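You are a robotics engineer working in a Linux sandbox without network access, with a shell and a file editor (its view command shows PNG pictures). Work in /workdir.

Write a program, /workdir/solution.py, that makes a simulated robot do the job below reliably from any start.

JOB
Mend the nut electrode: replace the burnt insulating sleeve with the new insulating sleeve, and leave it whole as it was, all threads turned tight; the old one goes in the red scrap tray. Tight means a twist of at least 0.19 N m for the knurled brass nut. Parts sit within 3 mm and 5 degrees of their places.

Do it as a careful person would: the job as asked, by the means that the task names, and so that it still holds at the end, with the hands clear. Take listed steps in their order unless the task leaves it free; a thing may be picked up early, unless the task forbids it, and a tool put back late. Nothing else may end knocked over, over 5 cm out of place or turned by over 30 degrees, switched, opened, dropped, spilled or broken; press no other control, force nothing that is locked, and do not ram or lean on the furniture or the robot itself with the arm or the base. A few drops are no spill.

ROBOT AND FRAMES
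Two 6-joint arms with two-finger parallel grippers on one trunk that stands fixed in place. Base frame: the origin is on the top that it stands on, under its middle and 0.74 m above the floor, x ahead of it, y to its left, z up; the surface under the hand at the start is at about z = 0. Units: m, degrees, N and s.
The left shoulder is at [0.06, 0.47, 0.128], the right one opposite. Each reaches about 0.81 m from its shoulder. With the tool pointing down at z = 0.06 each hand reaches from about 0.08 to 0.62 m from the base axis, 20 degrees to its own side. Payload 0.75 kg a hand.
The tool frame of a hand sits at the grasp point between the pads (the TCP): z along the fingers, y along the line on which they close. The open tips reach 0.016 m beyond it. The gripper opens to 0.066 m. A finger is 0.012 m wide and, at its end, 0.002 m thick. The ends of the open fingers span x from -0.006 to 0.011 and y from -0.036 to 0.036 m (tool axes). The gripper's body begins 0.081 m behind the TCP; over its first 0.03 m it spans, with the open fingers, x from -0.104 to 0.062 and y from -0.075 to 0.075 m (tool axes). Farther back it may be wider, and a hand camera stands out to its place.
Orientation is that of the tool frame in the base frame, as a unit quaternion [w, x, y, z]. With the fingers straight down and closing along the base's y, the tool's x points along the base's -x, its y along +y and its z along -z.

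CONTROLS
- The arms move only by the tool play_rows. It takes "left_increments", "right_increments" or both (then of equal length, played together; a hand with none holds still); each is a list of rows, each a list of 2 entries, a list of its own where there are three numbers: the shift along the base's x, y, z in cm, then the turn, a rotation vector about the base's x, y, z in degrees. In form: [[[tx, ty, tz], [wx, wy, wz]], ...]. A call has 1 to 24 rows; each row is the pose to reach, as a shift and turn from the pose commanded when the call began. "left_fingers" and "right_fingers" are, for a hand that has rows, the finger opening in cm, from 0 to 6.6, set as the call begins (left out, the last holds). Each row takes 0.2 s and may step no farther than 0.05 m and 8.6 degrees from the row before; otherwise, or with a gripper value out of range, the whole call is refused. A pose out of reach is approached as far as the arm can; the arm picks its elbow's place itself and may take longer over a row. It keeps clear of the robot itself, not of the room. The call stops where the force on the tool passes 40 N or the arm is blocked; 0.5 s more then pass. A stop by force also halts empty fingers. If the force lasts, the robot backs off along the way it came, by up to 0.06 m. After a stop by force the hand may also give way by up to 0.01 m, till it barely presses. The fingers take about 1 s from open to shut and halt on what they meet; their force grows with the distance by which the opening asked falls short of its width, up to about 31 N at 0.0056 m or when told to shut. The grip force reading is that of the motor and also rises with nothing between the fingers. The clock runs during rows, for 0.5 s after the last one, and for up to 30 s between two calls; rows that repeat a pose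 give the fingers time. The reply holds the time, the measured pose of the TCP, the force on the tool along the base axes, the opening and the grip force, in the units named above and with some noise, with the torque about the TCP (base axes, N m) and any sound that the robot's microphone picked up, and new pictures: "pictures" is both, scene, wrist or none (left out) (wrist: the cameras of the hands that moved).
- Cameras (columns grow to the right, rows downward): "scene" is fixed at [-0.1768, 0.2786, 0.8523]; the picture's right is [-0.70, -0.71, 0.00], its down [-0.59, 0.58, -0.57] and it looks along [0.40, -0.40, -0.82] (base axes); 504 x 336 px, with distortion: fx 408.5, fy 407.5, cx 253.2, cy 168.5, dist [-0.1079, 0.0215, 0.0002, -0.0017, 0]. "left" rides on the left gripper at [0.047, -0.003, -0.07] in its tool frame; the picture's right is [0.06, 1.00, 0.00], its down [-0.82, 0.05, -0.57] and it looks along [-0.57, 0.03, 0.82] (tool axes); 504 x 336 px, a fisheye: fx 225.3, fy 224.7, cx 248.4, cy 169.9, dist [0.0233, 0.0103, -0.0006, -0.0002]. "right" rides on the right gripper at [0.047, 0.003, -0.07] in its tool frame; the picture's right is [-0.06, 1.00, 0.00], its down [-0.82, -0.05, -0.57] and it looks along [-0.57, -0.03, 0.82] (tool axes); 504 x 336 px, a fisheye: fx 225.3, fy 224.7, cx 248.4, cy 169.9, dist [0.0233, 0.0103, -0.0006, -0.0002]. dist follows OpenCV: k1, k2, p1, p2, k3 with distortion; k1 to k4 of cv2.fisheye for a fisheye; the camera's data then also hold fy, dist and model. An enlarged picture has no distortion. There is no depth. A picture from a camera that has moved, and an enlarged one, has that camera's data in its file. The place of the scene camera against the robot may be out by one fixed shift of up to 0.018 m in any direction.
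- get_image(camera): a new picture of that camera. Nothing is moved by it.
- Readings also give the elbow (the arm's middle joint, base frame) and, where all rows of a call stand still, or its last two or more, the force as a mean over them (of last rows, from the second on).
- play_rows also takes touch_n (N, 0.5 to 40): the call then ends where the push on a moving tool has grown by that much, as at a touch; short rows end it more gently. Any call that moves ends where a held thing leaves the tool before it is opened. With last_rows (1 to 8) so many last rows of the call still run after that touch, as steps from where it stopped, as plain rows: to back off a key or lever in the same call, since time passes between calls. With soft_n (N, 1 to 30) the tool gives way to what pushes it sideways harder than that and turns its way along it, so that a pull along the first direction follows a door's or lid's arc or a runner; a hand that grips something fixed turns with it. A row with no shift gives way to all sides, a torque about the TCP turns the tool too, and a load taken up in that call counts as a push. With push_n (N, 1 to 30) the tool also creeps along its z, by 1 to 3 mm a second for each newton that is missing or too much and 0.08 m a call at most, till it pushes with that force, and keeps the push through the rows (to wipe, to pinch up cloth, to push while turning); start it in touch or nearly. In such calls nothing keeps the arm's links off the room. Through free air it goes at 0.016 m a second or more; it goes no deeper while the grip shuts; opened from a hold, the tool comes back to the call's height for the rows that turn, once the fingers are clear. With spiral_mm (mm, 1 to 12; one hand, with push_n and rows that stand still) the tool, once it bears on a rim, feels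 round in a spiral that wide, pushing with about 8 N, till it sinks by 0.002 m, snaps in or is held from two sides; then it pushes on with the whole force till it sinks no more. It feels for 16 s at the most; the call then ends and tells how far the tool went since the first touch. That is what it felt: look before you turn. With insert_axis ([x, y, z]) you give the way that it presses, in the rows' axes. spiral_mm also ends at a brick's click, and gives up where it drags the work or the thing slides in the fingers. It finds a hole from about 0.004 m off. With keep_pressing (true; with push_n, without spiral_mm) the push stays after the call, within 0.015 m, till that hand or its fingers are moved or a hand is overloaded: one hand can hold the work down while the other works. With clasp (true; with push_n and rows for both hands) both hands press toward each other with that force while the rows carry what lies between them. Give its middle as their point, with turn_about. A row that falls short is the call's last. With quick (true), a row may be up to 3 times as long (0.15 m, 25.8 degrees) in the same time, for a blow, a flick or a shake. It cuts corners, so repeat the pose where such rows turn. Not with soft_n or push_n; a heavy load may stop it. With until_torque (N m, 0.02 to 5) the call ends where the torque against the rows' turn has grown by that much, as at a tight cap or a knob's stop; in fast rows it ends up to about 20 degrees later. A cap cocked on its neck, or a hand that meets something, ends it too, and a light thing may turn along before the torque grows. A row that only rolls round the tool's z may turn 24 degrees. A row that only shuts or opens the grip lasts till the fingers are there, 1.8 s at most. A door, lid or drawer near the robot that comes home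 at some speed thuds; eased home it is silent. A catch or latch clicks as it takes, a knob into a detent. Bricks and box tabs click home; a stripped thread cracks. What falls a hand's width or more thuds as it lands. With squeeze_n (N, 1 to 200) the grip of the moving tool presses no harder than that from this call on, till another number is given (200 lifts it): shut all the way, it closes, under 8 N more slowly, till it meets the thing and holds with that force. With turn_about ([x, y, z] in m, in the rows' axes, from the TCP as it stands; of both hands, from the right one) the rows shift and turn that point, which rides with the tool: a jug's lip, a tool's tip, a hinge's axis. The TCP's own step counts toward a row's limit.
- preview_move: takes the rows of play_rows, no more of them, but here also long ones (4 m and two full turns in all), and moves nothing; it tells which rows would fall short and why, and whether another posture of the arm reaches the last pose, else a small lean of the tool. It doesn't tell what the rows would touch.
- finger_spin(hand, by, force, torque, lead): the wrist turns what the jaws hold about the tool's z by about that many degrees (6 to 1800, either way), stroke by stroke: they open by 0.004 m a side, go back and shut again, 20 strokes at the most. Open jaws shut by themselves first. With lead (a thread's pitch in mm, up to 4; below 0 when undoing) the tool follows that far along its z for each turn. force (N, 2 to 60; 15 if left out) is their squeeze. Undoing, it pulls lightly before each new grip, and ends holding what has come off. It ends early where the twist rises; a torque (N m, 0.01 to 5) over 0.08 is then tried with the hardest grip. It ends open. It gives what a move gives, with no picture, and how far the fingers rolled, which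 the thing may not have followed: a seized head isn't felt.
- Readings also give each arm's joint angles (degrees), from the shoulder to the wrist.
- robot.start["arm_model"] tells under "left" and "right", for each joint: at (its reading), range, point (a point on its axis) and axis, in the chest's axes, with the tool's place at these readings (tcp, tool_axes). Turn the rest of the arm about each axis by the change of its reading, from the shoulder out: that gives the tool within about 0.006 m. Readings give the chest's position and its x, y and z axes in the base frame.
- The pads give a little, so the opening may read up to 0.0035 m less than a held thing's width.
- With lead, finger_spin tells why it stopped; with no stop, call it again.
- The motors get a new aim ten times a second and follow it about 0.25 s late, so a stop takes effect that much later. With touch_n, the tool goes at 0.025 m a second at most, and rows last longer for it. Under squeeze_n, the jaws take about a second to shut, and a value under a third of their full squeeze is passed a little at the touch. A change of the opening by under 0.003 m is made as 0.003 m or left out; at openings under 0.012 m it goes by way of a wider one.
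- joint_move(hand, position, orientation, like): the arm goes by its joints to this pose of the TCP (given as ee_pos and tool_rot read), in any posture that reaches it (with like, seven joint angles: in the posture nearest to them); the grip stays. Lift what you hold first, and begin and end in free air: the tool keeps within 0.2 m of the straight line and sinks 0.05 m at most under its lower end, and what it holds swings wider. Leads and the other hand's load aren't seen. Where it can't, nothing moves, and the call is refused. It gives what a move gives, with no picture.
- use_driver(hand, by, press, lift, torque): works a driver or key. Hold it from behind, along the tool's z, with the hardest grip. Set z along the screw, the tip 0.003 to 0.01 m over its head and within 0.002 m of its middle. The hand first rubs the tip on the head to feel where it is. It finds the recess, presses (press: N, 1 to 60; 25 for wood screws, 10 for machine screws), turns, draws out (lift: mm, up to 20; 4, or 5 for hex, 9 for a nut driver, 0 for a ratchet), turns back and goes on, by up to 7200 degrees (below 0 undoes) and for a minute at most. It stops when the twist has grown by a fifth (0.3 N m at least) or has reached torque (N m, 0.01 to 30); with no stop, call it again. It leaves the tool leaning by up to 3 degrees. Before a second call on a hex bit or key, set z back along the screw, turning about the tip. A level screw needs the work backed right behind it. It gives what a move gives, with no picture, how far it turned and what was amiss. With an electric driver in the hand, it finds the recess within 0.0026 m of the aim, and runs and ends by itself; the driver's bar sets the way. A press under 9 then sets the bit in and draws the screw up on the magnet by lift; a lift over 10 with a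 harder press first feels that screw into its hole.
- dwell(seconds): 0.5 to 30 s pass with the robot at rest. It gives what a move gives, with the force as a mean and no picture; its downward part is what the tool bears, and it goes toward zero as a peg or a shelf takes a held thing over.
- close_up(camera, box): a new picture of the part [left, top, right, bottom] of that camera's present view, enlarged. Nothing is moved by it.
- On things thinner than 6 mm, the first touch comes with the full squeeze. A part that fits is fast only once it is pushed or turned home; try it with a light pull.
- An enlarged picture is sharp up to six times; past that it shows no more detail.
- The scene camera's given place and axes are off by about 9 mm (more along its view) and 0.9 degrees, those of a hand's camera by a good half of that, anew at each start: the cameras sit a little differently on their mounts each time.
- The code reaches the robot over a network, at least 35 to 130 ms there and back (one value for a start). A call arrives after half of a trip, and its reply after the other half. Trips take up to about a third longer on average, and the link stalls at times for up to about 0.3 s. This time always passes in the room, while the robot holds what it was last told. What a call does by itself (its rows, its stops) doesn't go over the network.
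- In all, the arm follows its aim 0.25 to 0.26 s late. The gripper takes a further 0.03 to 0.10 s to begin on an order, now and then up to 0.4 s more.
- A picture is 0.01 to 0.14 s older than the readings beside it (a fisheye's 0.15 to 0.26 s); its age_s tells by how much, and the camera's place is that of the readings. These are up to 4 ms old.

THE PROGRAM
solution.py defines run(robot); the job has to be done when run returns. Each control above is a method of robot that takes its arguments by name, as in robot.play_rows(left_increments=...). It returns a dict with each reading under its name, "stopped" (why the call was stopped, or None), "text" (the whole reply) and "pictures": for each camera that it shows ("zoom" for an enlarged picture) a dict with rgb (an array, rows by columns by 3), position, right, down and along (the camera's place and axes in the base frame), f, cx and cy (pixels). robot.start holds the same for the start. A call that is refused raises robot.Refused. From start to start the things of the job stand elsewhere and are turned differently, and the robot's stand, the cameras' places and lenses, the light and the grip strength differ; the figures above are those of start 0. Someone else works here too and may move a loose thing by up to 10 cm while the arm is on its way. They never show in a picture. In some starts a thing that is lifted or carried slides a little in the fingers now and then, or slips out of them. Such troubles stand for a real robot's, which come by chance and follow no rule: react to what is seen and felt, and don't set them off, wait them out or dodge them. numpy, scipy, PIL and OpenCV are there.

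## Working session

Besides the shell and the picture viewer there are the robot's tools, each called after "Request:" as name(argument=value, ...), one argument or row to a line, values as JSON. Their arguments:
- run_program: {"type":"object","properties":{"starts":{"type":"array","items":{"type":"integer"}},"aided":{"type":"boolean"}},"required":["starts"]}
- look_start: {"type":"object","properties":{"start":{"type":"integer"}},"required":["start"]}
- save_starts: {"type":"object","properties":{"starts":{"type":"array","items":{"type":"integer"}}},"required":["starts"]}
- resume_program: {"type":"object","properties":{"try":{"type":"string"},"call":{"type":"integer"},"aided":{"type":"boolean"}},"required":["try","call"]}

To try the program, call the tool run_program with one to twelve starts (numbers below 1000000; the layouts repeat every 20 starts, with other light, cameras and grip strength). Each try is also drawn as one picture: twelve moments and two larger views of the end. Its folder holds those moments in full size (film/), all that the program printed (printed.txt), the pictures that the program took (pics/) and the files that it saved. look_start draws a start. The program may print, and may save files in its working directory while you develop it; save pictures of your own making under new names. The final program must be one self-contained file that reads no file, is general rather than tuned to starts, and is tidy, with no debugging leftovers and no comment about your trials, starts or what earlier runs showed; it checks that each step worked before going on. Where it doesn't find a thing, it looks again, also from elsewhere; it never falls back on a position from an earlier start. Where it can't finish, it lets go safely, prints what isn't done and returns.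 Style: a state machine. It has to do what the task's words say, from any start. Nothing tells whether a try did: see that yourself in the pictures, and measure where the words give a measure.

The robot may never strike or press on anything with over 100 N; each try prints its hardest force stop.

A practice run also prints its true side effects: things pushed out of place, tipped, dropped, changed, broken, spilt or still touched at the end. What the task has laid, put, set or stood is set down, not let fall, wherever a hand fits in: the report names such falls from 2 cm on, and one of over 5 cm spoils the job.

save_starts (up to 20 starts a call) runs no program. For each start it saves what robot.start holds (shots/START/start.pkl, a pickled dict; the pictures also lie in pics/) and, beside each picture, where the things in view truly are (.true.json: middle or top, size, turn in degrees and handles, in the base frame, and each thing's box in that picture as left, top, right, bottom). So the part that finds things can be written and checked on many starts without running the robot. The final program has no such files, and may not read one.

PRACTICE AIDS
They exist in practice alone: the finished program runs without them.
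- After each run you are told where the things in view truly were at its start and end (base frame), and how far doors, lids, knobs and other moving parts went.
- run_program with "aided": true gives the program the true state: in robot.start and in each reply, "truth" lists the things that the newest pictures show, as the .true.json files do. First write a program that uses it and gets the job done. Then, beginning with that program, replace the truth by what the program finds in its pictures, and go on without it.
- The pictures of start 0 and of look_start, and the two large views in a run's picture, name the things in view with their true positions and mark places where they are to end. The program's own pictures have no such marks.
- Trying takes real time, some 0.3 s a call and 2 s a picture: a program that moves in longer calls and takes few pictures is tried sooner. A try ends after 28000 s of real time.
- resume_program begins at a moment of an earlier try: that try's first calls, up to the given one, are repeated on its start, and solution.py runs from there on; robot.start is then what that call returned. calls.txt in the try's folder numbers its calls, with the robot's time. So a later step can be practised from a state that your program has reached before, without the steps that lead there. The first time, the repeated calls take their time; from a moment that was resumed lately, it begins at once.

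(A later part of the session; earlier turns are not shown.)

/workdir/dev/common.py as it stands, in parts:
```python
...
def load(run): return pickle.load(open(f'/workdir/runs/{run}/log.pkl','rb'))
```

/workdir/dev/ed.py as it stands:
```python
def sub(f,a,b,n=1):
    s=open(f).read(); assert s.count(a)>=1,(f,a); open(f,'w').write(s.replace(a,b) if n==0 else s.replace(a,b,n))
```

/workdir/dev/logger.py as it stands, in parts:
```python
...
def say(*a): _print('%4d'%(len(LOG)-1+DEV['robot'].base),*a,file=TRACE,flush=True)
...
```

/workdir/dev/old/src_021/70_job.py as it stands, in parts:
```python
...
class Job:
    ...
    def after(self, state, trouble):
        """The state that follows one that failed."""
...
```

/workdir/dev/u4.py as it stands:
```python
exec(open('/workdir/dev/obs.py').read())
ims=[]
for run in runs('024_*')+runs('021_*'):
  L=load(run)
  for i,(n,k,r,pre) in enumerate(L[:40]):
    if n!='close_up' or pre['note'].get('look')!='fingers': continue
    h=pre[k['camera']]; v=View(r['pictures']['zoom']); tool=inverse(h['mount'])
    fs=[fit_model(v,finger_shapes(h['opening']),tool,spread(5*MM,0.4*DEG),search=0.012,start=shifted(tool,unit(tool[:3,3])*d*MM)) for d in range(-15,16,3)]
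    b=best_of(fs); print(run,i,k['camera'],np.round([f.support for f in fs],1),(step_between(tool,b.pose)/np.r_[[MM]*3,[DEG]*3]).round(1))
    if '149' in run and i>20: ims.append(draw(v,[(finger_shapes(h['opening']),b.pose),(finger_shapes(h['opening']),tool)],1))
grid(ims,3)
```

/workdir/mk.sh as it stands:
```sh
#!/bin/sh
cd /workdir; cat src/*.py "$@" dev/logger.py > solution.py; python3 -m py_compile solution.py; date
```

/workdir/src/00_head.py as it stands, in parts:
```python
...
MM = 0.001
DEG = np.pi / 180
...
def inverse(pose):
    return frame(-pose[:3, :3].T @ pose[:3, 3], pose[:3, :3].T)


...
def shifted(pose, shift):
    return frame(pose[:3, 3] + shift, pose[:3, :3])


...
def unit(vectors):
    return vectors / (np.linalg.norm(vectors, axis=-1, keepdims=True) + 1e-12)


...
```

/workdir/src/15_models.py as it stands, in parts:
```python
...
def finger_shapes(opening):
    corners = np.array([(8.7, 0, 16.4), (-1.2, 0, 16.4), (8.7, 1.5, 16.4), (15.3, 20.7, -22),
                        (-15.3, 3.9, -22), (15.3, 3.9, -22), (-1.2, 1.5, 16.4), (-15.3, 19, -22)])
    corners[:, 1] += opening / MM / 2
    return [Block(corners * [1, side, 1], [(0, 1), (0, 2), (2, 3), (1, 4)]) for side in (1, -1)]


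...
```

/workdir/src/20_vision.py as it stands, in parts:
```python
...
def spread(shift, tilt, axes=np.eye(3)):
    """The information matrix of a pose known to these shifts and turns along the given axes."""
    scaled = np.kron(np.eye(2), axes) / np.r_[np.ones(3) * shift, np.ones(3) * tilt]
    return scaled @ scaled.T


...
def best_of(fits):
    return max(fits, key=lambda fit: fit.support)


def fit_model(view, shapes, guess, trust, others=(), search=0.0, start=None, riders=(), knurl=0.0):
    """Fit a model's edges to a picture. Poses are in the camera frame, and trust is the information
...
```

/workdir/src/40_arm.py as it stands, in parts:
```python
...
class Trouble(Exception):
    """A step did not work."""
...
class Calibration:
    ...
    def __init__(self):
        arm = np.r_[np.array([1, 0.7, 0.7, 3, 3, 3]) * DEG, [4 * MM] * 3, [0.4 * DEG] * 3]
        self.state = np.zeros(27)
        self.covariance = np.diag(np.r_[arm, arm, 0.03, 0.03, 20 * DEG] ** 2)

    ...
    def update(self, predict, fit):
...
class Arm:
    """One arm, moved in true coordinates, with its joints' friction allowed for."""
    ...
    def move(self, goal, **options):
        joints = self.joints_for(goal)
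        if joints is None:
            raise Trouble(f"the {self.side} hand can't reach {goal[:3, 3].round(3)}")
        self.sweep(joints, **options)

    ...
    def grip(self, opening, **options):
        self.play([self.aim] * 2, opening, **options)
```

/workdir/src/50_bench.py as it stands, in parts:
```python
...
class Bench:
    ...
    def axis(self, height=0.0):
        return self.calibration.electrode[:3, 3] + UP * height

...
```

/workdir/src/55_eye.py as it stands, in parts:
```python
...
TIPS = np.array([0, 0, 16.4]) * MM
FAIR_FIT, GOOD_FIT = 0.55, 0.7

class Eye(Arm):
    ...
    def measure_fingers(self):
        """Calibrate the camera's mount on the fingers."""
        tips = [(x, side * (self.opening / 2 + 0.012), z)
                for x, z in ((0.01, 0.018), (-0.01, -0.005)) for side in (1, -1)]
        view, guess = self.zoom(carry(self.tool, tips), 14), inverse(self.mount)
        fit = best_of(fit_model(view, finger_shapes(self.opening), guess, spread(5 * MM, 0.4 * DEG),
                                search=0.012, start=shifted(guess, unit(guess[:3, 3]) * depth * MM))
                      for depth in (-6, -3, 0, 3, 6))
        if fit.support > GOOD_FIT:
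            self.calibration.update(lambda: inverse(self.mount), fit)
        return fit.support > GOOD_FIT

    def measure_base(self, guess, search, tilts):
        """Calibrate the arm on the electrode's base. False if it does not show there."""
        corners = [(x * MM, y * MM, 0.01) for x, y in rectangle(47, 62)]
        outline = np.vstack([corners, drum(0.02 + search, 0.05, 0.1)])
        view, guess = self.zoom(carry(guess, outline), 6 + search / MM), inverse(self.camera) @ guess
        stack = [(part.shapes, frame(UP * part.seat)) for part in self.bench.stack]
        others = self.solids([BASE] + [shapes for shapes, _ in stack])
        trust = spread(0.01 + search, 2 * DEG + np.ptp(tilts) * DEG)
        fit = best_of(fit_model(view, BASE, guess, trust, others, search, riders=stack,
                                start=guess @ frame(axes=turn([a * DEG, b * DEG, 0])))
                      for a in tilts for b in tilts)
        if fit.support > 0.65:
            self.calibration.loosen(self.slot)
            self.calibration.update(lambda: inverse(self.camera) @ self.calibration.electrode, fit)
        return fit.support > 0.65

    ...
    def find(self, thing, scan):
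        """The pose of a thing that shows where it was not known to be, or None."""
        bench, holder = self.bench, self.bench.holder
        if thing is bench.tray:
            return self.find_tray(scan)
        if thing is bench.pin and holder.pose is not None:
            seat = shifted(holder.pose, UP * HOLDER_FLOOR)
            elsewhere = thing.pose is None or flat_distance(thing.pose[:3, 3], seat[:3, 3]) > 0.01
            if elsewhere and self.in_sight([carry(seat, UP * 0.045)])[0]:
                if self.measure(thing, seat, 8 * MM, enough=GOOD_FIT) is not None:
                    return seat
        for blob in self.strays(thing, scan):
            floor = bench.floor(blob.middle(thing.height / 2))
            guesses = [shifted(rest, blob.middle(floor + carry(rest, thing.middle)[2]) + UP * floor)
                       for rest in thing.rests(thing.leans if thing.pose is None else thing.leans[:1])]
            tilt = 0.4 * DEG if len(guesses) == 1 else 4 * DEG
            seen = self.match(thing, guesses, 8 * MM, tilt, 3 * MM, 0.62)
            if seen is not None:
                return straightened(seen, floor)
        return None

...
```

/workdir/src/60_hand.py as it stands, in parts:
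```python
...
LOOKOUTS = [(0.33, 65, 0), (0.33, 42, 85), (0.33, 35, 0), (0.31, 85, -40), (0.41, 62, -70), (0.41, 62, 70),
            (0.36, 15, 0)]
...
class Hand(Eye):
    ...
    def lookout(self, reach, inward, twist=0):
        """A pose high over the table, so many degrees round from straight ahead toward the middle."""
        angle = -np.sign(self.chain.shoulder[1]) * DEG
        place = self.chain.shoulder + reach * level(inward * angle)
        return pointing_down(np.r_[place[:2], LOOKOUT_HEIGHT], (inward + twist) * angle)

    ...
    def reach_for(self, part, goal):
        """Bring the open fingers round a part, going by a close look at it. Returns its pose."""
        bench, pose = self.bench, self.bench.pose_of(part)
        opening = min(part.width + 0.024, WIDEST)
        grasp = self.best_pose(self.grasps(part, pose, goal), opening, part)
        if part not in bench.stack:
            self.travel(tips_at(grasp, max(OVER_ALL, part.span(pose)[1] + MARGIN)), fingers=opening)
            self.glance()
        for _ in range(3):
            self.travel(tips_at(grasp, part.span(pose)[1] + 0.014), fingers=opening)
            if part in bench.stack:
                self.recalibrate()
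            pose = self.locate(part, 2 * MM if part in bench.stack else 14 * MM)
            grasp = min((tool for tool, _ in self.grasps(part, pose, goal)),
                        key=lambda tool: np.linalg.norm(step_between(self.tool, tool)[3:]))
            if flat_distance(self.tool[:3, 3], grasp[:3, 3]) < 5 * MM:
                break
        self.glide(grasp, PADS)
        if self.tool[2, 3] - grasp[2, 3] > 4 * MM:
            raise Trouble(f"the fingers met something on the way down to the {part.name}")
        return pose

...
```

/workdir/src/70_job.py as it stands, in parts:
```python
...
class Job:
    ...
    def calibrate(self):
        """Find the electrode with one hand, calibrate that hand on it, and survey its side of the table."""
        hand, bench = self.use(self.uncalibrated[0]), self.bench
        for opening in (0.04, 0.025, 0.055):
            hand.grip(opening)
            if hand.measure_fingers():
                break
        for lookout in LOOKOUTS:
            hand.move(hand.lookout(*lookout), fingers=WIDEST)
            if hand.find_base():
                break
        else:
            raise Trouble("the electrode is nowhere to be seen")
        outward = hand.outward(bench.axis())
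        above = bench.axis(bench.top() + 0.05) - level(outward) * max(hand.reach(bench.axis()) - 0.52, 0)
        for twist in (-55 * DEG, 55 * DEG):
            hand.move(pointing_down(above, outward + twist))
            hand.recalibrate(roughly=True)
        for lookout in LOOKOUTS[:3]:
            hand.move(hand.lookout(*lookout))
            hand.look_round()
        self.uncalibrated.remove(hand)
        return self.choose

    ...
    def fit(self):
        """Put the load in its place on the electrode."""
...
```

```bash
cd /workdir && python3 - <<'E'
exec(open('dev/ed.py').read())
sub('src/55_eye.py','FAIR_FIT, GOOD_FIT = 0.55, 0.7','FAIR_FIT, GOOD_FIT, CLEAN_FIT = 0.45, 0.58, 0.8')
sub('src/55_eye.py','''        fit = best_of(fit_model(view, finger_shapes(self.opening), guess, spread(5 * MM, 0.4 * DEG),
                                search=0.012, start=shifted(guess, unit(guess[:3, 3]) * depth * MM))
                      for depth in (-6, -3, 0, 3, 6))
        if fit.support > GOOD_FIT:
            self.calibration.update(lambda: inverse(self.mount), fit)
        return fit.support > GOOD_FIT
''','''        fit = best_of(fit_model(view, finger_shapes(self.opening), guess, spread(8 * MM, 0.5 * DEG),
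                                search=0.014, start=shifted(guess, unit(guess[:3, 3]) * depth * MM))
                      for depth in range(-24, 25, 4))
        if fit.support > CLEAN_FIT:
            self.calibration.update(lambda: inverse(self.mount), fit)
        return fit.support > CLEAN_FIT
''')
sub('src/55_eye.py','fit.support > 0.65','fit.support > GOOD_FIT',0)
sub('src/55_eye.py','3 * MM, 0.62)','3 * MM)')
sub('src/40_arm.py','[4 * MM] * 3, [0.4 * DEG] * 3]','np.array([4, 4, 7]) * MM, [0.45 * DEG] * 3]')
sub('src/70_job.py','''        for opening in (0.04, 0.025, 0.055):
            hand.grip(opening)
            if hand.measure_fingers():
                break
''','''        for lookout in LOOKOUTS:
            hand.move(hand.lookout(*lookout))
            hand.grip(0.04)
            if hand.measure_fingers():
                break
        else:
            raise Trouble(f"the {hand.side} fingers don't show")
''')
sub('src/70_job.py','14 * MM','20 * MM'); sub('src/60_hand.py','else 14 * MM','else 20 * MM')
E
grep -n "Calibration:" -A8 src/40_arm.py | head; sed -i 's/spread(5\*MM,0.4\*DEG),search=0.012/spread(8*MM,0.5*DEG),search=0.014/; s/range(-15,16,3)/range(-24,25,4)/' dev/u4.py; python3 dev/u4.py | awk '{print}' | grep "149\|124\|153\|157\|137"
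```

```text
26:class Calibration:
27-    """A Kalman filter for each arm's joint offsets and camera mount and the electrode's place."""
28-
29-    def __init__(self):
30-        arm = np.r_[np.array([1, 0.7, 0.7, 3, 3, 3]) * DEG, np.array([4, 4, 7]) * MM, [0.45 * DEG] * 3]
31-        self.state = np.zeros(27)
32-        self.covariance = np.diag(np.r_[arm, arm, 0.03, 0.03, 20 * DEG] ** 2)
33-
34-    @property
024_start149 11 left [0.2 0.8 0.8 0.7 0.7 1.  1.  1.  1.  1.  0.7 0.7 0.5] [-4.7  1.1  5.2 -0.3 -0.6  0.1]
024_start149 31 right [0.7 0.9 0.9 0.6 0.6 0.5 0.6 0.4 0.3 0.3 0.3 0.2 0.3] [ -0.9  -4.8 -19.6  -0.    0.2  -0.3]
024_start149 33 right [0.6 0.9 0.9 0.6 0.6 0.6 0.2 0.3 0.4 0.3 0.3 0.3 0.4] [ -0.9  -4.9 -19.2  -0.3   0.3  -0.3]
024_start149 35 right [0.7 1.  1.  0.6 0.5 0.4 0.4 0.4 0.5 0.4 0.4 0.4 0.2] [ -0.9  -4.5 -20.1   0.1   0.2  -0.2]
024_start153 11 left [0.7 0.8 0.6 1.  1.  1.  0.6 0.5 0.5 0.4 0.4 0.4 0.4] [ 0.8 -4.5 -9.9  0.2 -0.5  0.4]
024_start153 31 right [0.5 0.8 0.8 0.8 0.7 0.7 1.  1.  1.  1.  1.  0.7 0.7] [ 4.1 -0.4  6.8 -0.5  0.5  0.4]
024_start157 11 left [0.4 0.4 0.4 0.8 0.8 0.7 1.  1.  1.  1.  1.  0.7 0.5] [-3.2  5.5 10.  -0.3 -0.5 -0.3]
024_start157 31 right [0.5 0.8 0.6 0.6 1.  1.  1.  1.  0.7 0.6 0.5 0.6 0.6] [-9.1 -2.3  0.2 -0.6 -0.   0.2]
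021_start124 9 left [0.2 0.5 0.4 0.5 0.7 0.7 1.  1.  1.  1.  1.  0.7 0.7] [-4.9  0.2  9.1  0.1 -0.8  0.3]
021_start124 29 right [0.6 0.7 1.  1.  1.  0.7 0.5 0.5 0.5 0.5 0.5 0.5 0.5] [ -3.7   5.4 -12.   -0.3   0.4   0.1]
021_start124 31 right [0.7 0.7 0.9 0.9 0.9 0.9 0.4 0.4 0.4 0.5 0.4 0.4 0.5] [ -3.7   5.3 -11.6  -0.1   0.5   0. ]
021_start137 9 left [0.4 0.6 0.8 0.7 0.8 0.7 1.  1.  1.  1.  0.7 0.7 0.7] [-1.5  0.9  5.1 -0.8 -1.1  0.3]
021_start137 29 right [0.8 0.8 0.8 0.7 0.9 1.  1.  1.  1.  0.7 0.7 0.7 0.7] [-2.2 -1.5  2.9  0.9  0.1 -0.4]
```

```bash
cd /workdir && cat > dev/x_drop.py <<'E'

DROP=dict(load=None,count=0,left=3,rng=None,P=0.35,done=set())
_play=Arm.play
def _dropping(self,aims,fingers=None,**o):
    D=DROP
    if D['rng'] is None: D['rng']=np.random.default_rng(int(self.robot.start['pictures']['scene']['rgb'].sum())+globals().get('SEED',0))
    rng=D['rng']
    if not self.load: D['load']=None
    elif DEV.get('state') not in ('unscrew','tighten','recover','search','finish') and fingers is None:
        if D['load'] is not self.load:
            D.update(load=self.load,count=0,at=rng.choice([1,2,2,3,3]) if rng.random()<D['P'] and D['left'] and self.load.name not in D['done'] else -1)
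        if len(aims)>2 and np.abs(aims[-1]-self.aim)[:5].max()>1.5*DEG:
            D['count']+=1
            if D['count']==D['at']:
                D['left']-=1; D['done'].add(self.load.name); k=int(rng.integers(0,len(aims)-2))
                if k: _play(self,aims[:k],None,**o)
                say('DROP',self.load.name,'from',(self.foot*1000).round(),'E',(self.bench.axis()*1000).round())
                _play(self,aims[k:k+3],min(self.opening+0.008,0.066),**o)
                _play(self,[self.aim]*3,0.0)
                self.aim,self.adrift=self.joints,True
                raise Trouble('dropped '+self.load.name)
    _play(self,aims,fingers,**o)
Arm.play=_dropping
E
./mk.sh dev/x_drop.py
```

```text
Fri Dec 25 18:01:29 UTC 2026
```

Request:
run_program(
  starts=[160,161,162,163,164,165,166,167,168,169,170,171],
  aided=true,
)

```text
start 160: the program ran to its end; ended at 588 s after 489 calls; force stops 0; side effects: none; picture: runs/025_start160/film.png
truly, at the start (base frame, m): new insulating sleeve middle [0.189, 0.099, 0.019], turned -161.0 degrees; black guide pin middle [0.25, 0.02, 0.096], turned -90.0 degrees; copper head middle [0.25, 0.02, 0.087], turned -90.0 degrees; white spatter ring middle [0.25, 0.02, 0.087], turned -90.0 degrees; knurled brass nut middle [0.25, 0.02, 0.07], turned -90.0 degrees; scrap top [0.162, -0.273, 0.004], turned -72.0 degrees; leaflet middle [0.476, 0.051, 0.133], turned -93.0 degrees; pin holder middle [0.27, 0.16, 0.011], turned -90.0 degrees; red scrap tray middle [0.162, -0.273, 0.015], turned -72.0 degrees
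truly, at the end (base frame, m): new insulating sleeve middle [0.25, 0.019, 0.069], turned 173.0 degrees; black guide pin middle [0.274, 0.17, 0.049], turned -65.0 degrees; copper head middle [0.137, -0.013, 0.017], turned -99.0 degrees; white spatter ring middle [0.128, 0.057, 0.007], turned -119.0 degrees; knurled brass nut middle [0.199, 0.172, 0.01], turned -167.0 degrees; burnt insulating sleeve middle [0.177, -0.248, 0.023], turned -100.0 degrees; scrap top [0.162, -0.273, 0.004], turned -72.0 degrees; pin holder middle [0.27, 0.16, 0.011], turned -90.0 degrees; leaflet middle [0.476, 0.051, 0.133], turned -93.0 degrees; red scrap tray middle [0.162, -0.273, 0.015], turned -72.0 degrees
lift_clear: dropped copper head
holster: dropped guide pin
recover: the left hand was stopped: stopped in row 2 (left hand): the held thing left the tool; the commanded pose is now the measured one
pick_up: the guide pin isn't where it should be
pick_up: the fingers shut to 0 mm, not on the guide pin
pick_up: the guide pin isn't where it should be
pick_up: the guide pin isn't where it should be
pick_up: the fingers shut to 0 mm, not on the guide pin
pick_up: the guide pin isn't where it should be
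pick_up: the guide pin isn't where it should be
Not done: the guide pin isn't fitted; the copper head isn't fitted; the brass nut isn't fitted; the spatter ring isn't fitted; the nut isn't tight
real time 787

start 161: the program ran to its end; ended at 911 s after 621 calls; force stops 0; side effects: none; picture: runs/025_start161/film.png
truly, at the start (base frame, m): new insulating sleeve middle [0.206, 0.153, 0.019], turned 129.0 degrees; black guide pin middle [0.3, -0.03, 0.096], turned -90.0 degrees; copper head middle [0.3, -0.03, 0.087], turned -90.0 degrees; white spatter ring middle [0.3, -0.03, 0.087], turned -90.0 degrees; knurled brass nut middle [0.3, -0.03, 0.07], turned -90.0 degrees; scrap top [0.208, -0.194, 0.004], turned -93.0 degrees; pin holder middle [0.32, 0.11, 0.011], turned -90.0 degrees; leaflet middle [0.515, 0.068, 0.133], turned -81.0 degrees; red scrap tray middle [0.208, -0.194, 0.015], turned -93.0 degrees
truly, at the end (base frame, m): new insulating sleeve middle [0.206, 0.153, 0.019], turned 129.0 degrees; black guide pin middle [0.3, -0.03, 0.096], turned -90.0 degrees; copper head middle [0.3, -0.03, 0.087], turned -90.0 degrees; white spatter ring middle [0.268, -0.124, 0.026], turned 115.0 degrees; knurled brass nut middle [0.3, -0.03, 0.07], turned -90.0 degrees; scrap top [0.208, -0.195, 0.004], turned -93.0 degrees; leaflet middle [0.515, 0.068, 0.133], turned -81.0 degrees; red scrap tray middle [0.208, -0.195, 0.015], turned -93.0 degrees; pin holder middle [0.32, 0.11, 0.011], turned -90.0 degrees
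park: dropped spatter ring
search: can't find the spatter ring
search: can't find the spatter ring
search: can't find the spatter ring
search: can't find the spatter ring
search: can't find the spatter ring
search: can't find the spatter ring
search: can't find the spatter ring
search: can't find the spatter ring
Not done: the new sleeve isn't fitted; the spatter ring isn't fitted; the burnt sleeve isn't seen in the tray
real time 1226

start 162: the program ran to its end; ended at 690 s after 573 calls; force stops 0; side effects: none; picture: runs/025_start162/film.png
truly, at the start (base frame, m): new insulating sleeve middle [0.059, 0.12, 0.019], turned 69.0 degrees; black guide pin middle [0.25, 0.02, 0.096], turned -90.0 degrees; copper head middle [0.25, 0.02, 0.087], turned -90.0 degrees; white spatter ring middle [0.25, 0.02, 0.087], turned -90.0 degrees; knurled brass nut middle [0.25, 0.02, 0.07], turned -90.0 degrees; scrap top [0.106, -0.243, 0.004], turned -81.0 degrees; pin holder middle [0.27, 0.16, 0.011], turned -90.0 degrees; leaflet middle [0.461, 0.011, 0.133], turned -88.0 degrees; red scrap tray middle [0.106, -0.243, 0.015], turned -81.0 degrees
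truly, at the end (base frame, m): new insulating sleeve middle [0.25, 0.019, 0.069], turned 30.0 degrees; black guide pin middle [0.302, 0.165, 0.009], turned -24.0 degrees; copper head middle [0.134, 0.048, 0.017], turned -104.0 degrees; white spatter ring middle [0.164, 0.113, 0.007], turned 175.0 degrees; knurled brass nut middle [0.194, 0.178, 0.01], turned -177.0 degrees; burnt insulating sleeve middle [0.107, -0.213, 0.023], turned -123.0 degrees; scrap top [0.106, -0.243, 0.004], turned -81.0 degrees; pin holder middle [0.27, 0.16, 0.011], turned -90.0 degrees; leaflet middle [0.461, 0.011, 0.133], turned -88.0 degrees
park: dropped spatter ring
holster: dropped guide pin
pick_up: the fingers shut to 0 mm, not on the guide pin
pick_up: the fingers shut to 16 mm, not on the guide pin
pick_up: the fingers shut to 0 mm, not on the guide pin
pick_up: the fingers shut to 0 mm, not on the guide pin
pick_up: the fingers shut to 16 mm, not on the guide pin
pick_up: the fingers shut to 16 mm, not on the guide pin
pick_up: the guide pin isn't where it should be
search: can't find the guide pin
Not done: the guide pin isn't fitted; the copper head isn't fitted; the brass nut isn't fitted; the spatter ring isn't fitted; the nut isn't tight
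real time 932

start 163: the program ran to its end; ended at 604 s after 445 calls; force stops 0; side effects: none; picture: runs/025_start163/film.png
truly, at the start (base frame, m): new insulating sleeve middle [0.301, 0.213, 0.019], turned 154.0 degrees; black guide pin middle [0.25, 0.02, 0.096], turned -90.0 degrees; copper head middle [0.25, 0.02, 0.087], turned -90.0 degrees; white spatter ring middle [0.25, 0.02, 0.087], turned -90.0 degrees; knurled brass nut middle [0.25, 0.02, 0.07], turned -90.0 degrees; scrap top [0.242, -0.202, 0.004], turned -54.0 degrees; leaflet middle [0.452, 0.003, 0.133], turned -90.0 degrees; pin holder middle [0.27, 0.16, 0.011], turned -90.0 degrees; red scrap tray middle [0.242, -0.202, 0.015], turned -54.0 degrees
truly, at the end (base frame, m): new insulating sleeve middle [0.346, 0.05, 0.019], turned 2.0 degrees; black guide pin middle [0.27, 0.161, 0.032], turned -94.0 degrees; copper head middle [0.137, -0.016, 0.017], turned -99.0 degrees; white spatter ring middle [0.148, 0.095, 0.007], turned -173.0 degrees; knurled brass nut middle [0.189, 0.155, 0.01], turned -6.0 degrees; burnt insulating sleeve middle [0.24, -0.201, 0.023], turned -103.0 degrees; scrap top [0.242, -0.202, 0.004], turned -54.0 degrees; red scrap tray middle [0.242, -0.202, 0.015], turned -54.0 degrees; pin holder middle [0.27, 0.16, 0.011], turned -90.0 degrees; leaflet middle [0.452, 0.003, 0.133], turned -90.0 degrees
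fit: dropped new sleeve
pick_up: the new sleeve isn't where it should be
pick_up: the new sleeve isn't where it should be
pick_up: the new sleeve isn't where it should be
pick_up: the new sleeve isn't where it should be
pick_up: the fingers shut to 32 mm, not on the new sleeve
pick_up: the fingers shut to 33 mm, not on the new sleeve
pick_up: the fingers shut to 33 mm, not on the new sleeve
Not done: the new sleeve isn't fitted; the guide pin isn't fitted; the copper head isn't fitted; the brass nut isn't fitted; the spatter ring isn't fitted; the nut isn't tight
real time 836

start 164: the program ran to its end; ended at 547 s after 435 calls; force stops 0; side effects: none; picture: runs/025_start164/film.png
truly, at the start (base frame, m): new insulating sleeve middle [0.203, 0.157, 0.019], turned 107.0 degrees; black guide pin middle [0.25, -0.03, 0.096], turned -90.0 degrees; copper head middle [0.25, -0.03, 0.087], turned -90.0 degrees; white spatter ring middle [0.25, -0.03, 0.087], turned -90.0 degrees; knurled brass nut middle [0.25, -0.03, 0.07], turned -90.0 degrees; scrap top [0.217, -0.231, 0.004], turned -107.0 degrees; pin holder middle [0.27, 0.11, 0.011], turned -90.0 degrees; leaflet middle [0.447, -0.116, 0.133], turned -83.0 degrees; red scrap tray middle [0.217, -0.231, 0.015], turned -107.0 degrees
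truly, at the end (base frame, m): new insulating sleeve middle [0.203, 0.157, 0.019], turned 107.0 degrees; black guide pin middle [0.27, 0.11, 0.032], turned -87.0 degrees; copper head middle [0.271, 0.109, 0.038], turned -75.0 degrees; white spatter ring middle [0.133, -0.076, 0.007], turned -62.0 degrees; knurled brass nut middle [0.116, -0.147, 0.01], turned -39.0 degrees; burnt insulating sleeve middle [0.25, -0.03, 0.069], turned -90.0 degrees; scrap top [0.217, -0.231, 0.004], turned -107.0 degrees; leaflet middle [0.447, -0.116, 0.133], turned -83.0 degrees; red scrap tray middle [0.217, -0.231, 0.015], turned -107.0 degrees; pin holder middle [0.27, 0.11, 0.011], turned -90.0 degrees
lift_clear: dropped copper head
take_off: the fingers shut to 26 mm, not on the guide pin
take_off: the fingers shut to 26 mm, not on the guide pin
take_off: the fingers shut to 12 mm, not on the guide pin
take_off: the fingers shut to 26 mm, not on the guide pin
take_off: the left hand was stopped: stopped in row 2 (left hand): the held thing left the tool; the commanded pose is now the measured one
take_off: the fingers shut to 26 mm, not on the guide pin
take_off: the fingers shut to 26 mm, not on the guide pin
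holster: dropped guide pin
search: can't find the guide pin
Not done: the new sleeve isn't fitted; the guide pin isn't fitted; the copper head isn't fitted; the brass nut isn't fitted; the spatter ring isn't fitted; the burnt sleeve isn't seen in the tray; the nut isn't tight
real time 737

start 165: the program ran to its end; ended at 861 s after 719 calls; force stops 0; side effects: none; picture: runs/025_start165/film.png
truly, at the start (base frame, m): new insulating sleeve middle [0.092, 0.22, 0.019], turned 130.0 degrees; black guide pin middle [0.25, 0.02, 0.096], turned -90.0 degrees; copper head middle [0.25, 0.02, 0.087], turned -90.0 degrees; white spatter ring middle [0.25, 0.02, 0.087], turned -90.0 degrees; knurled brass nut middle [0.25, 0.02, 0.07], turned -90.0 degrees; scrap top [0.218, -0.134, 0.004], turned -98.0 degrees; leaflet middle [0.42, -0.007, 0.133], turned -94.0 degrees; pin holder middle [0.27, 0.16, 0.011], turned -90.0 degrees; red scrap tray middle [0.218, -0.134, 0.015], turned -98.0 degrees
truly, at the end (base frame, m): black guide pin middle [0.25, 0.02, 0.096], turned -88.0 degrees; copper head middle [0.25, 0.02, 0.087], turned -49.0 degrees; white spatter ring middle [0.25, 0.02, 0.087], turned -89.0 degrees; knurled brass nut middle [0.25, 0.02, 0.07], turned -96.0 degrees; burnt insulating sleeve middle [0.214, -0.134, 0.023], turned -94.0 degrees; scrap top [0.219, -0.134, 0.004], turned -98.0 degrees; pin holder middle [0.271, 0.159, 0.011], turned -90.0 degrees; red scrap tray middle [0.219, -0.134, 0.015], turned -98.0 degrees; leaflet middle [0.42, -0.007, 0.133], turned -94.0 degrees
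fit: dropped copper head
pick_up: the copper head isn't where it should be
pick_up: the copper head isn't where it should be
The electrode is mended.
real time 1137

start 166: the program ran to its end; ended at 634 s after 518 calls; force stops 0; side effects: none; picture: runs/025_start166/film.png
truly, at the start (base frame, m): new insulating sleeve middle [0.153, 0.082, 0.019], turned -97.0 degrees; black guide pin middle [0.25, 0.02, 0.096], turned -90.0 degrees; copper head middle [0.25, 0.02, 0.087], turned -90.0 degrees; white spatter ring middle [0.25, 0.02, 0.087], turned -90.0 degrees; knurled brass nut middle [0.25, 0.02, 0.07], turned -90.0 degrees; scrap top [0.228, -0.249, 0.004], turned -82.0 degrees; leaflet middle [0.428, 0.112, 0.133], turned -90.0 degrees; pin holder middle [0.27, 0.16, 0.011], turned -90.0 degrees; red scrap tray middle [0.228, -0.249, 0.015], turned -82.0 degrees
truly, at the end (base frame, m): new insulating sleeve middle [0.25, 0.02, 0.069], turned -89.0 degrees; black guide pin middle [0.307, 0.064, 0.013], turned -116.0 degrees; copper head middle [0.137, -0.015, 0.017], turned -114.0 degrees; white spatter ring middle [0.203, 0.142, 0.007], turned -179.0 degrees; knurled brass nut middle [0.128, 0.156, 0.01], turned -79.0 degrees; burnt insulating sleeve middle [0.239, -0.226, 0.023], turned -105.0 degrees; scrap top [0.228, -0.249, 0.004], turned -82.0 degrees; leaflet middle [0.428, 0.112, 0.133], turned -90.0 degrees; red scrap tray middle [0.228, -0.249, 0.015], turned -82.0 degrees; pin holder middle [0.269, 0.16, 0.011], turned -89.0 degrees
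fit: dropped guide pin
pick_up: the fingers shut to 0 mm, not on the guide pin
pick_up: the fingers shut to 0 mm, not on the guide pin
pick_up: the fingers shut to 0 mm, not on the guide pin
pick_up: the guide pin isn't where it should be
pick_up: the fingers shut to 0 mm, not on the guide pin
pick_up: the fingers shut to 0 mm, not on the guide pin
pick_up: the fingers shut to 0 mm, not on the guide pin
Not done: the guide pin isn't fitted; the copper head isn't fitted; the brass nut isn't fitted; the spatter ring isn't fitted; the nut isn't tight
real time 803

start 167: the program ran to its end; ended at 992 s after 796 calls; force stops 0; side effects: none; picture: runs/025_start167/film.png
truly, at the start (base frame, m): new insulating sleeve middle [0.105, 0.043, 0.019], turned -129.0 degrees; black guide pin middle [0.2, 0.02, 0.096], turned -90.0 degrees; copper head middle [0.2, 0.02, 0.087], turned -90.0 degrees; white spatter ring middle [0.2, 0.02, 0.087], turned -90.0 degrees; knurled brass nut middle [0.2, 0.02, 0.07], turned -90.0 degrees; scrap top [0.147, -0.287, 0.004], turned -115.0 degrees; leaflet middle [0.439, 0.082, 0.133], turned -87.0 degrees; pin holder middle [0.22, 0.16, 0.011], turned -90.0 degrees; red scrap tray middle [0.147, -0.287, 0.015], turned -115.0 degrees
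truly, at the end (base frame, m): black guide pin middle [0.2, 0.02, 0.096], turned -90.0 degrees; copper head middle [0.2, 0.02, 0.087], turned -91.0 degrees; white spatter ring middle [0.2, 0.019, 0.087], turned -93.0 degrees; knurled brass nut middle [0.2, 0.02, 0.07], turned 49.0 degrees; burnt insulating sleeve middle [0.138, -0.253, 0.013], turned -100.0 degrees; scrap top [0.147, -0.285, 0.004], turned -115.0 degrees; leaflet middle [0.439, 0.082, 0.133], turned -87.0 degrees; red scrap tray middle [0.147, -0.285, 0.015], turned -115.0 degrees; pin holder middle [0.22, 0.16, 0.011], turned -90.0 degrees
park: dropped spatter ring
scrap: the scrap tray isn't where it should be
scrap: dropped burnt sleeve
fit: row 1 steps farther than a row can; nothing moved
park: the spatter ring met something on the way down
The electrode is mended.
real time 1314

start 168: the program ran to its end; ended at 943 s after 773 calls; force stops 0; side effects: none; picture: runs/025_start168/film.png
truly, at the start (base frame, m): new insulating sleeve middle [0.221, 0.185, 0.019], turned 81.0 degrees; black guide pin middle [0.25, 0.02, 0.096], turned -90.0 degrees; copper head middle [0.25, 0.02, 0.087], turned -90.0 degrees; white spatter ring middle [0.25, 0.02, 0.087], turned -90.0 degrees; knurled brass nut middle [0.25, 0.02, 0.07], turned -90.0 degrees; scrap top [0.166, -0.162, 0.004], turned -113.0 degrees; leaflet middle [0.486, -0.056, 0.133], turned -94.0 degrees; pin holder middle [0.27, 0.16, 0.011], turned -90.0 degrees; red scrap tray middle [0.166, -0.162, 0.015], turned -113.0 degrees
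truly, at the end (base frame, m): black guide pin middle [0.25, 0.02, 0.096], turned -89.0 degrees; copper head middle [0.25, 0.019, 0.087], turned -87.0 degrees; white spatter ring middle [0.25, 0.019, 0.087], turned 166.0 degrees; knurled brass nut middle [0.25, 0.02, 0.07], turned -114.0 degrees; burnt insulating sleeve middle [0.165, -0.169, 0.023], turned -90.0 degrees; scrap top [0.166, -0.162, 0.004], turned -113.0 degrees; pin holder middle [0.27, 0.16, 0.011], turned -90.0 degrees; leaflet middle [0.486, -0.056, 0.133], turned -94.0 degrees; red scrap tray middle [0.166, -0.162, 0.015], turned -113.0 degrees
lift_clear: dropped spatter ring
park: dropped copper head
fit: dropped new sleeve
pick_up: the new sleeve isn't where it should be
pick_up: something has been moved
pick_up: the spatter ring isn't where it should be
The electrode is mended.
real time 1213

start 169: the program ran to its end; ended at 792 s after 678 calls; force stops 0; side effects: none; picture: runs/025_start169/film.png
truly, at the start (base frame, m): new insulating sleeve middle [0.198, -0.083, 0.019], turned 25.0 degrees; black guide pin middle [0.25, 0.02, 0.096], turned -90.0 degrees; copper head middle [0.25, 0.02, 0.087], turned -90.0 degrees; white spatter ring middle [0.25, 0.02, 0.087], turned -90.0 degrees; knurled brass nut middle [0.25, 0.02, 0.07], turned -90.0 degrees; scrap top [0.216, -0.296, 0.004], turned -78.0 degrees; pin holder middle [0.27, 0.16, 0.011], turned -90.0 degrees; leaflet middle [0.469, -0.046, 0.133], turned -85.0 degrees; red scrap tray middle [0.216, -0.296, 0.015], turned -78.0 degrees
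truly, at the end (base frame, m): black guide pin middle [0.25, 0.021, 0.096], turned -74.0 degrees; copper head middle [0.25, 0.021, 0.087], turned -90.0 degrees; white spatter ring middle [0.25, 0.021, 0.087], turned -130.0 degrees; knurled brass nut middle [0.25, 0.02, 0.07], turned -91.0 degrees; burnt insulating sleeve middle [0.236, -0.277, 0.023], turned -115.0 degrees; scrap top [0.216, -0.296, 0.004], turned -78.0 degrees; red scrap tray middle [0.216, -0.296, 0.015], turned -78.0 degrees; pin holder middle [0.269, 0.16, 0.011], turned -90.0 degrees; leaflet middle [0.469, -0.046, 0.133], turned -85.0 degrees
The electrode is mended.
real time 1022

start 170: the program ran to its end; ended at 894 s after 737 calls; force stops 0; side effects: none; picture: runs/025_start170/film.png
truly, at the start (base frame, m): new insulating sleeve middle [0.145, 0.088, 0.019], turned 96.0 degrees; black guide pin middle [0.3, 0.02, 0.096], turned -90.0 degrees; copper head middle [0.3, 0.02, 0.087], turned -90.0 degrees; white spatter ring middle [0.3, 0.02, 0.087], turned -90.0 degrees; knurled brass nut middle [0.3, 0.02, 0.07], turned -90.0 degrees; scrap top [0.216, -0.177, 0.004], turned -52.0 degrees; leaflet middle [0.491, 0.119, 0.133], turned -99.0 degrees; pin holder middle [0.32, 0.16, 0.011], turned -90.0 degrees; red scrap tray middle [0.216, -0.177, 0.015], turned -52.0 degrees
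truly, at the end (base frame, m): black guide pin middle [0.3, 0.02, 0.096], turned -91.0 degrees; copper head middle [0.3, 0.02, 0.087], turned -83.0 degrees; white spatter ring middle [0.299, 0.02, 0.087], turned -87.0 degrees; knurled brass nut middle [0.3, 0.02, 0.07], turned -43.0 degrees; burnt insulating sleeve middle [0.213, -0.18, 0.023], turned -149.0 degrees; scrap top [0.216, -0.177, 0.004], turned -52.0 degrees; leaflet middle [0.491, 0.119, 0.133], turned -99.0 degrees; pin holder middle [0.32, 0.16, 0.011], turned -90.0 degrees; red scrap tray middle [0.216, -0.177, 0.015], turned -52.0 degrees
lift_clear: dropped brass nut
unscrew: the left hand was stopped: stopped in row 5 (left hand): the held thing left the tool; the commanded pose is now the measured one
park: dropped copper head
holster: dropped guide pin
pick_up: something has been moved
The electrode is mended.
real time 1134

start 171: the program ran to its end; ended at 952 s after 792 calls; force stops 0; side effects: none; picture: runs/025_start171/film.png
truly, at the start (base frame, m): new insulating sleeve middle [0.158, 0.043, 0.019], turned 157.0 degrees; black guide pin middle [0.3, 0.02, 0.096], turned -90.0 degrees; copper head middle [0.3, 0.02, 0.087], turned -90.0 degrees; white spatter ring middle [0.3, 0.02, 0.087], turned -90.0 degrees; knurled brass nut middle [0.3, 0.02, 0.07], turned -90.0 degrees; scrap top [0.135, -0.162, 0.004], turned -122.0 degrees; leaflet middle [0.497, -0.103, 0.133], turned -97.0 degrees; pin holder middle [0.32, 0.16, 0.011], turned -90.0 degrees; red scrap tray middle [0.135, -0.162, 0.015], turned -122.0 degrees
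truly, at the end (base frame, m): black guide pin middle [0.3, 0.02, 0.096], turned -93.0 degrees; copper head middle [0.3, 0.02, 0.087], turned -20.0 degrees; white spatter ring middle [0.3, 0.02, 0.087], turned 120.0 degrees; knurled brass nut middle [0.3, 0.02, 0.07], turned 179.0 degrees; burnt insulating sleeve middle [0.138, -0.146, 0.023], turned -80.0 degrees; scrap top [0.135, -0.162, 0.004], turned -122.0 degrees; leaflet middle [0.497, -0.103, 0.133], turned -97.0 degrees; pin holder middle [0.32, 0.159, 0.011], turned -89.0 degrees
lift_clear: dropped spatter ring
lift_clear: dropped brass nut
unscrew: the left hand was stopped: stopped in row 6 (left hand): the held thing left the tool; the commanded pose is now the measured one
park: dropped copper head
pick_up: the burnt sleeve isn't where it should be
The electrode is mended.
real time 1228
```

```bash
cd /workdir && cat > dev/after.sh <<'E'
#!/bin/sh
# after.sh RUN N [k]: N lines after the k-th DROP
awk -v n=$2 -v k=${3:-1} '/DROP/{c++} c>=k&&n>0&&!/plate|scrap tray|roll/{print; n--}' /workdir/runs/$1/trace.txt | sed 's/; the commanded.*//; s/  */ /g' | cut -c1-150
E
chmod +x dev/after.sh; echo "## 160"; dev/after.sh 025_start160 16 2; grep -A22 "pick_up guide pin" runs/025_start160/trace.txt | head -24 | sed 's/  */ /g' | cut -c1-150; echo "## 162"; grep -A24 "pick_up guide pin" runs/025_start162/trace.txt | head -24 | sed 's/  */ /g' | cut -c1-150;  echo "## 166"; dev/after.sh 025_start166 22
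```

```text
## 160
 285 DROP guide pin from [275. 169. 70.] E [252. 19. 0.]
holster: dropped guide pin
 287 == recover guide pin t=354
 287 ! ['stopped in row 2 (left hand): the held thing left the tool
recover: the left hand was stopped: stopped in row 2 (left hand): the held thing left the tool
 288 == recover guide pin t=355
 293 == search guide pin t=361
 296 NOT see guide pin 0.47 n4 [-2.51 5.91 -4.28] lean 1.5 at [249.7 25.3 63.72] T [0.274, 0.17] z0.021 tilt 0 yaw -65.0
 297 NOT see guide pin 0.54 n64 [-2.11 -0.29 -3.39] lean 12.4 at [250.1 19.11 64.61] T [0.274, 0.17] z0.021 tilt 0 yaw -65.0
 301 NOT see guide pin 0.51 [ 7.62 0.35 -2.14] lean 0.3 at [282.12 167.24 1.86] T [0.274, 0.17] z0.021 tilt 0 yaw -65.0
 304 NOT see guide pin 0.56 [ 7.24 0.29 -2.18] lean 0.4 at [281.73 167.18 1.82] T [0.274, 0.17] z0.021 tilt 0 yaw -65.0
 307 see guide pin 0.61 [-4.33 -4.46 -1.71] lean 0.0 at [270.16 162.44 2.29] T [0.274, 0.17] z0.021 tilt 0 yaw -65.0
 307 found guide pin [274.49 166.9 4. ] was False T [0.274, 0.17] z0.021 tilt 0 yaw -65.0
 307 == take_off burnt sleeve t=379
 310 heading 69 twist 0 tilt 0 gap 6 room gap 105 at [253. 23. 91.]
 313 see burnt sleeve 0.80 [ 0.37 -0.5 0.73] lean 0.3 at [250.56 18.84 50.73] T [0.251, 0.02] z0.05 tilt 0 yaw -89.0
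 385 == pick_up guide pin t=470
 385 heading -55 twist 0 tilt 0 gap 19 room gap 52 at [277. 164. 55.]
 390 NOT see guide pin 0.41 [ 1.67 -2.83 2.62] lean 0.1 at [276.16 164.07 6.62] T [0.274, 0.17] z0.021 tilt 0 yaw -65.0
pick_up: the guide pin isn't where it should be
 390 == recover guide pin t=475
 393 == search guide pin t=478
 395 plate left 0.95 [ 0.28 -0.18 -0.14 0.08 0.08 0.07] E [250.14 19.35]
 396 NOT see guide pin 0.39 n4 [-2.47 4.34 1.73] lean 0.9 at [247.67 23.69 69.73] T [0.274, 0.17] z0.021 tilt 0 yaw -65.0
 397 see guide pin 0.61 n64 [-1.68 -0.28 -1.9 ] lean 11.9 at [248.46 19.07 66.1 ] T [0.274, 0.17] z0.021 tilt 0 yaw -65.0
 397 == pick_up guide pin t=480
 397 heading -82 twist -15 tilt 12 gap 16 room gap 139 at [247. 26. 117.]
 401 see guide pin 0.46 [ 1.15 2.02 -2.92] lean 12.8 at [249.61 21.09 63.18] T [0.274, 0.17] z0.021 tilt 0 yaw -65.0
 413 glide True 12 miss [ 0.64 -1.11 0.27] push 1.6
pick_up: the fingers shut to 0 mm, not on the guide pin
 414 == recover guide pin t=502
 417 == pick_up guide pin t=506
 417 heading -77 twist -10 tilt 13 gap 15 room gap 136 at [248. 29. 114.]
 421 see guide pin 0.46 [-0.34 1.92 4.51] lean 14.3 at [249.27 23.01 67.69] T [0.274, 0.17] z0.021 tilt 0 yaw -65.0
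 423 NOT see guide pin 0.36 [ 0.79 -2.32 -5.88] lean 12.5 at [250.06 20.69 61.81] T [0.274, 0.17] z0.021 tilt 0 yaw -65.0
pick_up: the guide pin isn't where it should be
 423 == recover guide pin t=509
 426 == search guide pin t=512
 428 plate left 0.95 [-0.36 -0.23 -0.22 0.09 0.03 0. ] E [250.12 19.34]
 429 NOT see guide pin 0.37 n4 [-1.43 4.77 3.45] lean 1.9 at [248.7 24.12 71.45] T [0.274, 0.17] z0.021 tilt 0 yaw -65.0
## 162
 374 == pick_up guide pin t=477
 374 heading -43 twist 25 tilt 15 gap 15 room gap 112 at [242. 25. 115.]
 377 NOT see pin holder 0.12 n1 [-6.21 -2.63 0.88] lean 0.1 at [280.45 157.3 0.88] T [0.27, 0.16] z0.0 tilt 0 yaw -90.0
 378 NOT see burnt sleeve 0.17 n1 [-2.28 -0.85 1.76] lean 0.1 at [ 95.79 -352.35 1.76] T [0.107, -0.213] z0.004 tilt 0 yaw -123.0
 379 NOT see guide pin 0.16 n1 [-3.86 -2.01 0.37] lean 0.1 at [277. 145.1 0.37] T [0.302, 0.165] z-0.002 tilt 90 yaw -24.0
 381 see guide pin 0.48 [-1.03 -2.4 -7.86] lean 11.6 at [247.53 16.35 56.06] T [0.302, 0.165] z-0.002 tilt 90 yaw -24.0
 390 glide True 9 miss [-0.81 0.69 -1.28] push 2.0
pick_up: the fingers shut to 0 mm, not on the guide pin
 391 == recover guide pin t=492
 394 == pick_up guide pin t=495
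 394 heading -52 twist 15 tilt 12 gap 11 room gap 102 at [243. 22. 107.]
 398 see guide pin 0.48 [ 0.06 0.79 -2.16] lean 11.3 at [247.6 17.14 53.9 ] T [0.302, 0.165] z-0.002 tilt 90 yaw -24.0
 408 glide True 10 miss [-0.72 0.61 -1.64] push 1.8
pick_up: the fingers shut to 16 mm, not on the guide pin
 409 == recover guide pin t=508
 412 == pick_up guide pin t=512
 412 heading -43 twist 25 tilt 11 gap 10 room gap 101 at [243. 22. 105.]
 415 NOT see burnt sleeve 0.14 n1 [-0.23 -5.81 2.18] lean 0.1 at [ 101.43 -354.98 2.18] T [0.107, -0.213] z0.004 tilt 0 yaw -123.0
 416 NOT see guide pin 0.22 [-2.48 -3.43 -2.05] lean 0.0 at [259.17 152.03 1.95] T [0.302, 0.165] z-0.002 tilt 90 yaw -24.0
 417 NOT see guide pin 0.24 n1 [-3.26 -2.55 -1.67] lean 0.1 at [279.87 142.63 -1.67] T [0.302, 0.165] z-0.002 tilt 90 yaw -24.0
 419 see guide pin 0.51 [-0.75 0.14 -1.27] lean 11.0 at [246.85 17.28 52.63] T [0.302, 0.165] z-0.002 tilt 90 yaw -24.0
 428 glide True 9 miss [-0.69 0.71 -0.4 ] push -0.5
pick_up: the fingers shut to 0 mm, not on the guide pin
 429 == recover guide pin t=525
## 166
 377 DROP guide pin from [267. 71. 99.] E [249. 18. 0.]
fit: dropped guide pin
 379 == recover guide pin t=486
 384 == search guide pin t=493
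 387 NOT see guide pin 0.44 n4 [-2.52 5.63 -4.38] lean 0.8 at [246.23 23.55 63.62] T [0.307, 0.064] z-0.009 tilt 114 yaw -116.0
 388 see guide pin 0.58 n64 [-1.66 2.57 0.87] lean 8.0 at [247.08 20.49 68.87] T [0.307, 0.064] z-0.009 tilt 114 yaw -116.0
 388 == pick_up guide pin t=496
 388 heading -79 twist -12 tilt 8 gap 19 room gap 101 at [246. 24. 120.]
 391 NOT see pin holder 0.14 n1 [-6.95 2.15 -1.97] lean 0.1 at [292.72 61.03 -1.97] T [0.269, 0.16] z0.0 tilt 0 yaw -89.0
 392 NOT see guide pin 0.15 n1 [-3.82 -3.22 -0.04] lean 0.0 at [296.49 59.85 -0.04] T [0.307, 0.064] z-0.009 tilt 114 yaw -116.0
 394 see guide pin 0.47 [ 0.48 0.44 -1.25] lean 10.0 at [247.56 20.93 67.62] T [0.307, 0.064] z-0.009 tilt 114 yaw -116.0
 405 glide True 11 miss [-0.07 0.64 -0.83] push -0.7
pick_up: the fingers shut to 0 mm, not on the guide pin
 406 == recover guide pin t=519
 409 == pick_up guide pin t=523
 409 heading -86 twist -19 tilt 10 gap 18 room gap 104 at [247. 26. 119.]
 412 NOT see pin holder 0.15 n1 [-6.74 3.8 -2.81] lean 0.1 at [294.35 62.12 -2.81] T [0.269, 0.16] z0.0 tilt 0 yaw -89.0
 413 NOT see guide pin 0.18 n1 [-5.9 1.82 -0.36] lean 0.0 at [295.69 64.33 -0.36] T [0.307, 0.064] z-0.009 tilt 114 yaw -116.0
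 415 see guide pin 0.46 [2.2 0.14 1.04] lean 11.8 at [249.76 21.07 68.66] T [0.307, 0.064] z-0.009 tilt 114 yaw -116.0
 425 glide True 10 miss [0.03 0.24 0.31] push 2.3
pick_up: the fingers shut to 0 mm, not on the guide pin
 426 == recover guide pin t=538
```

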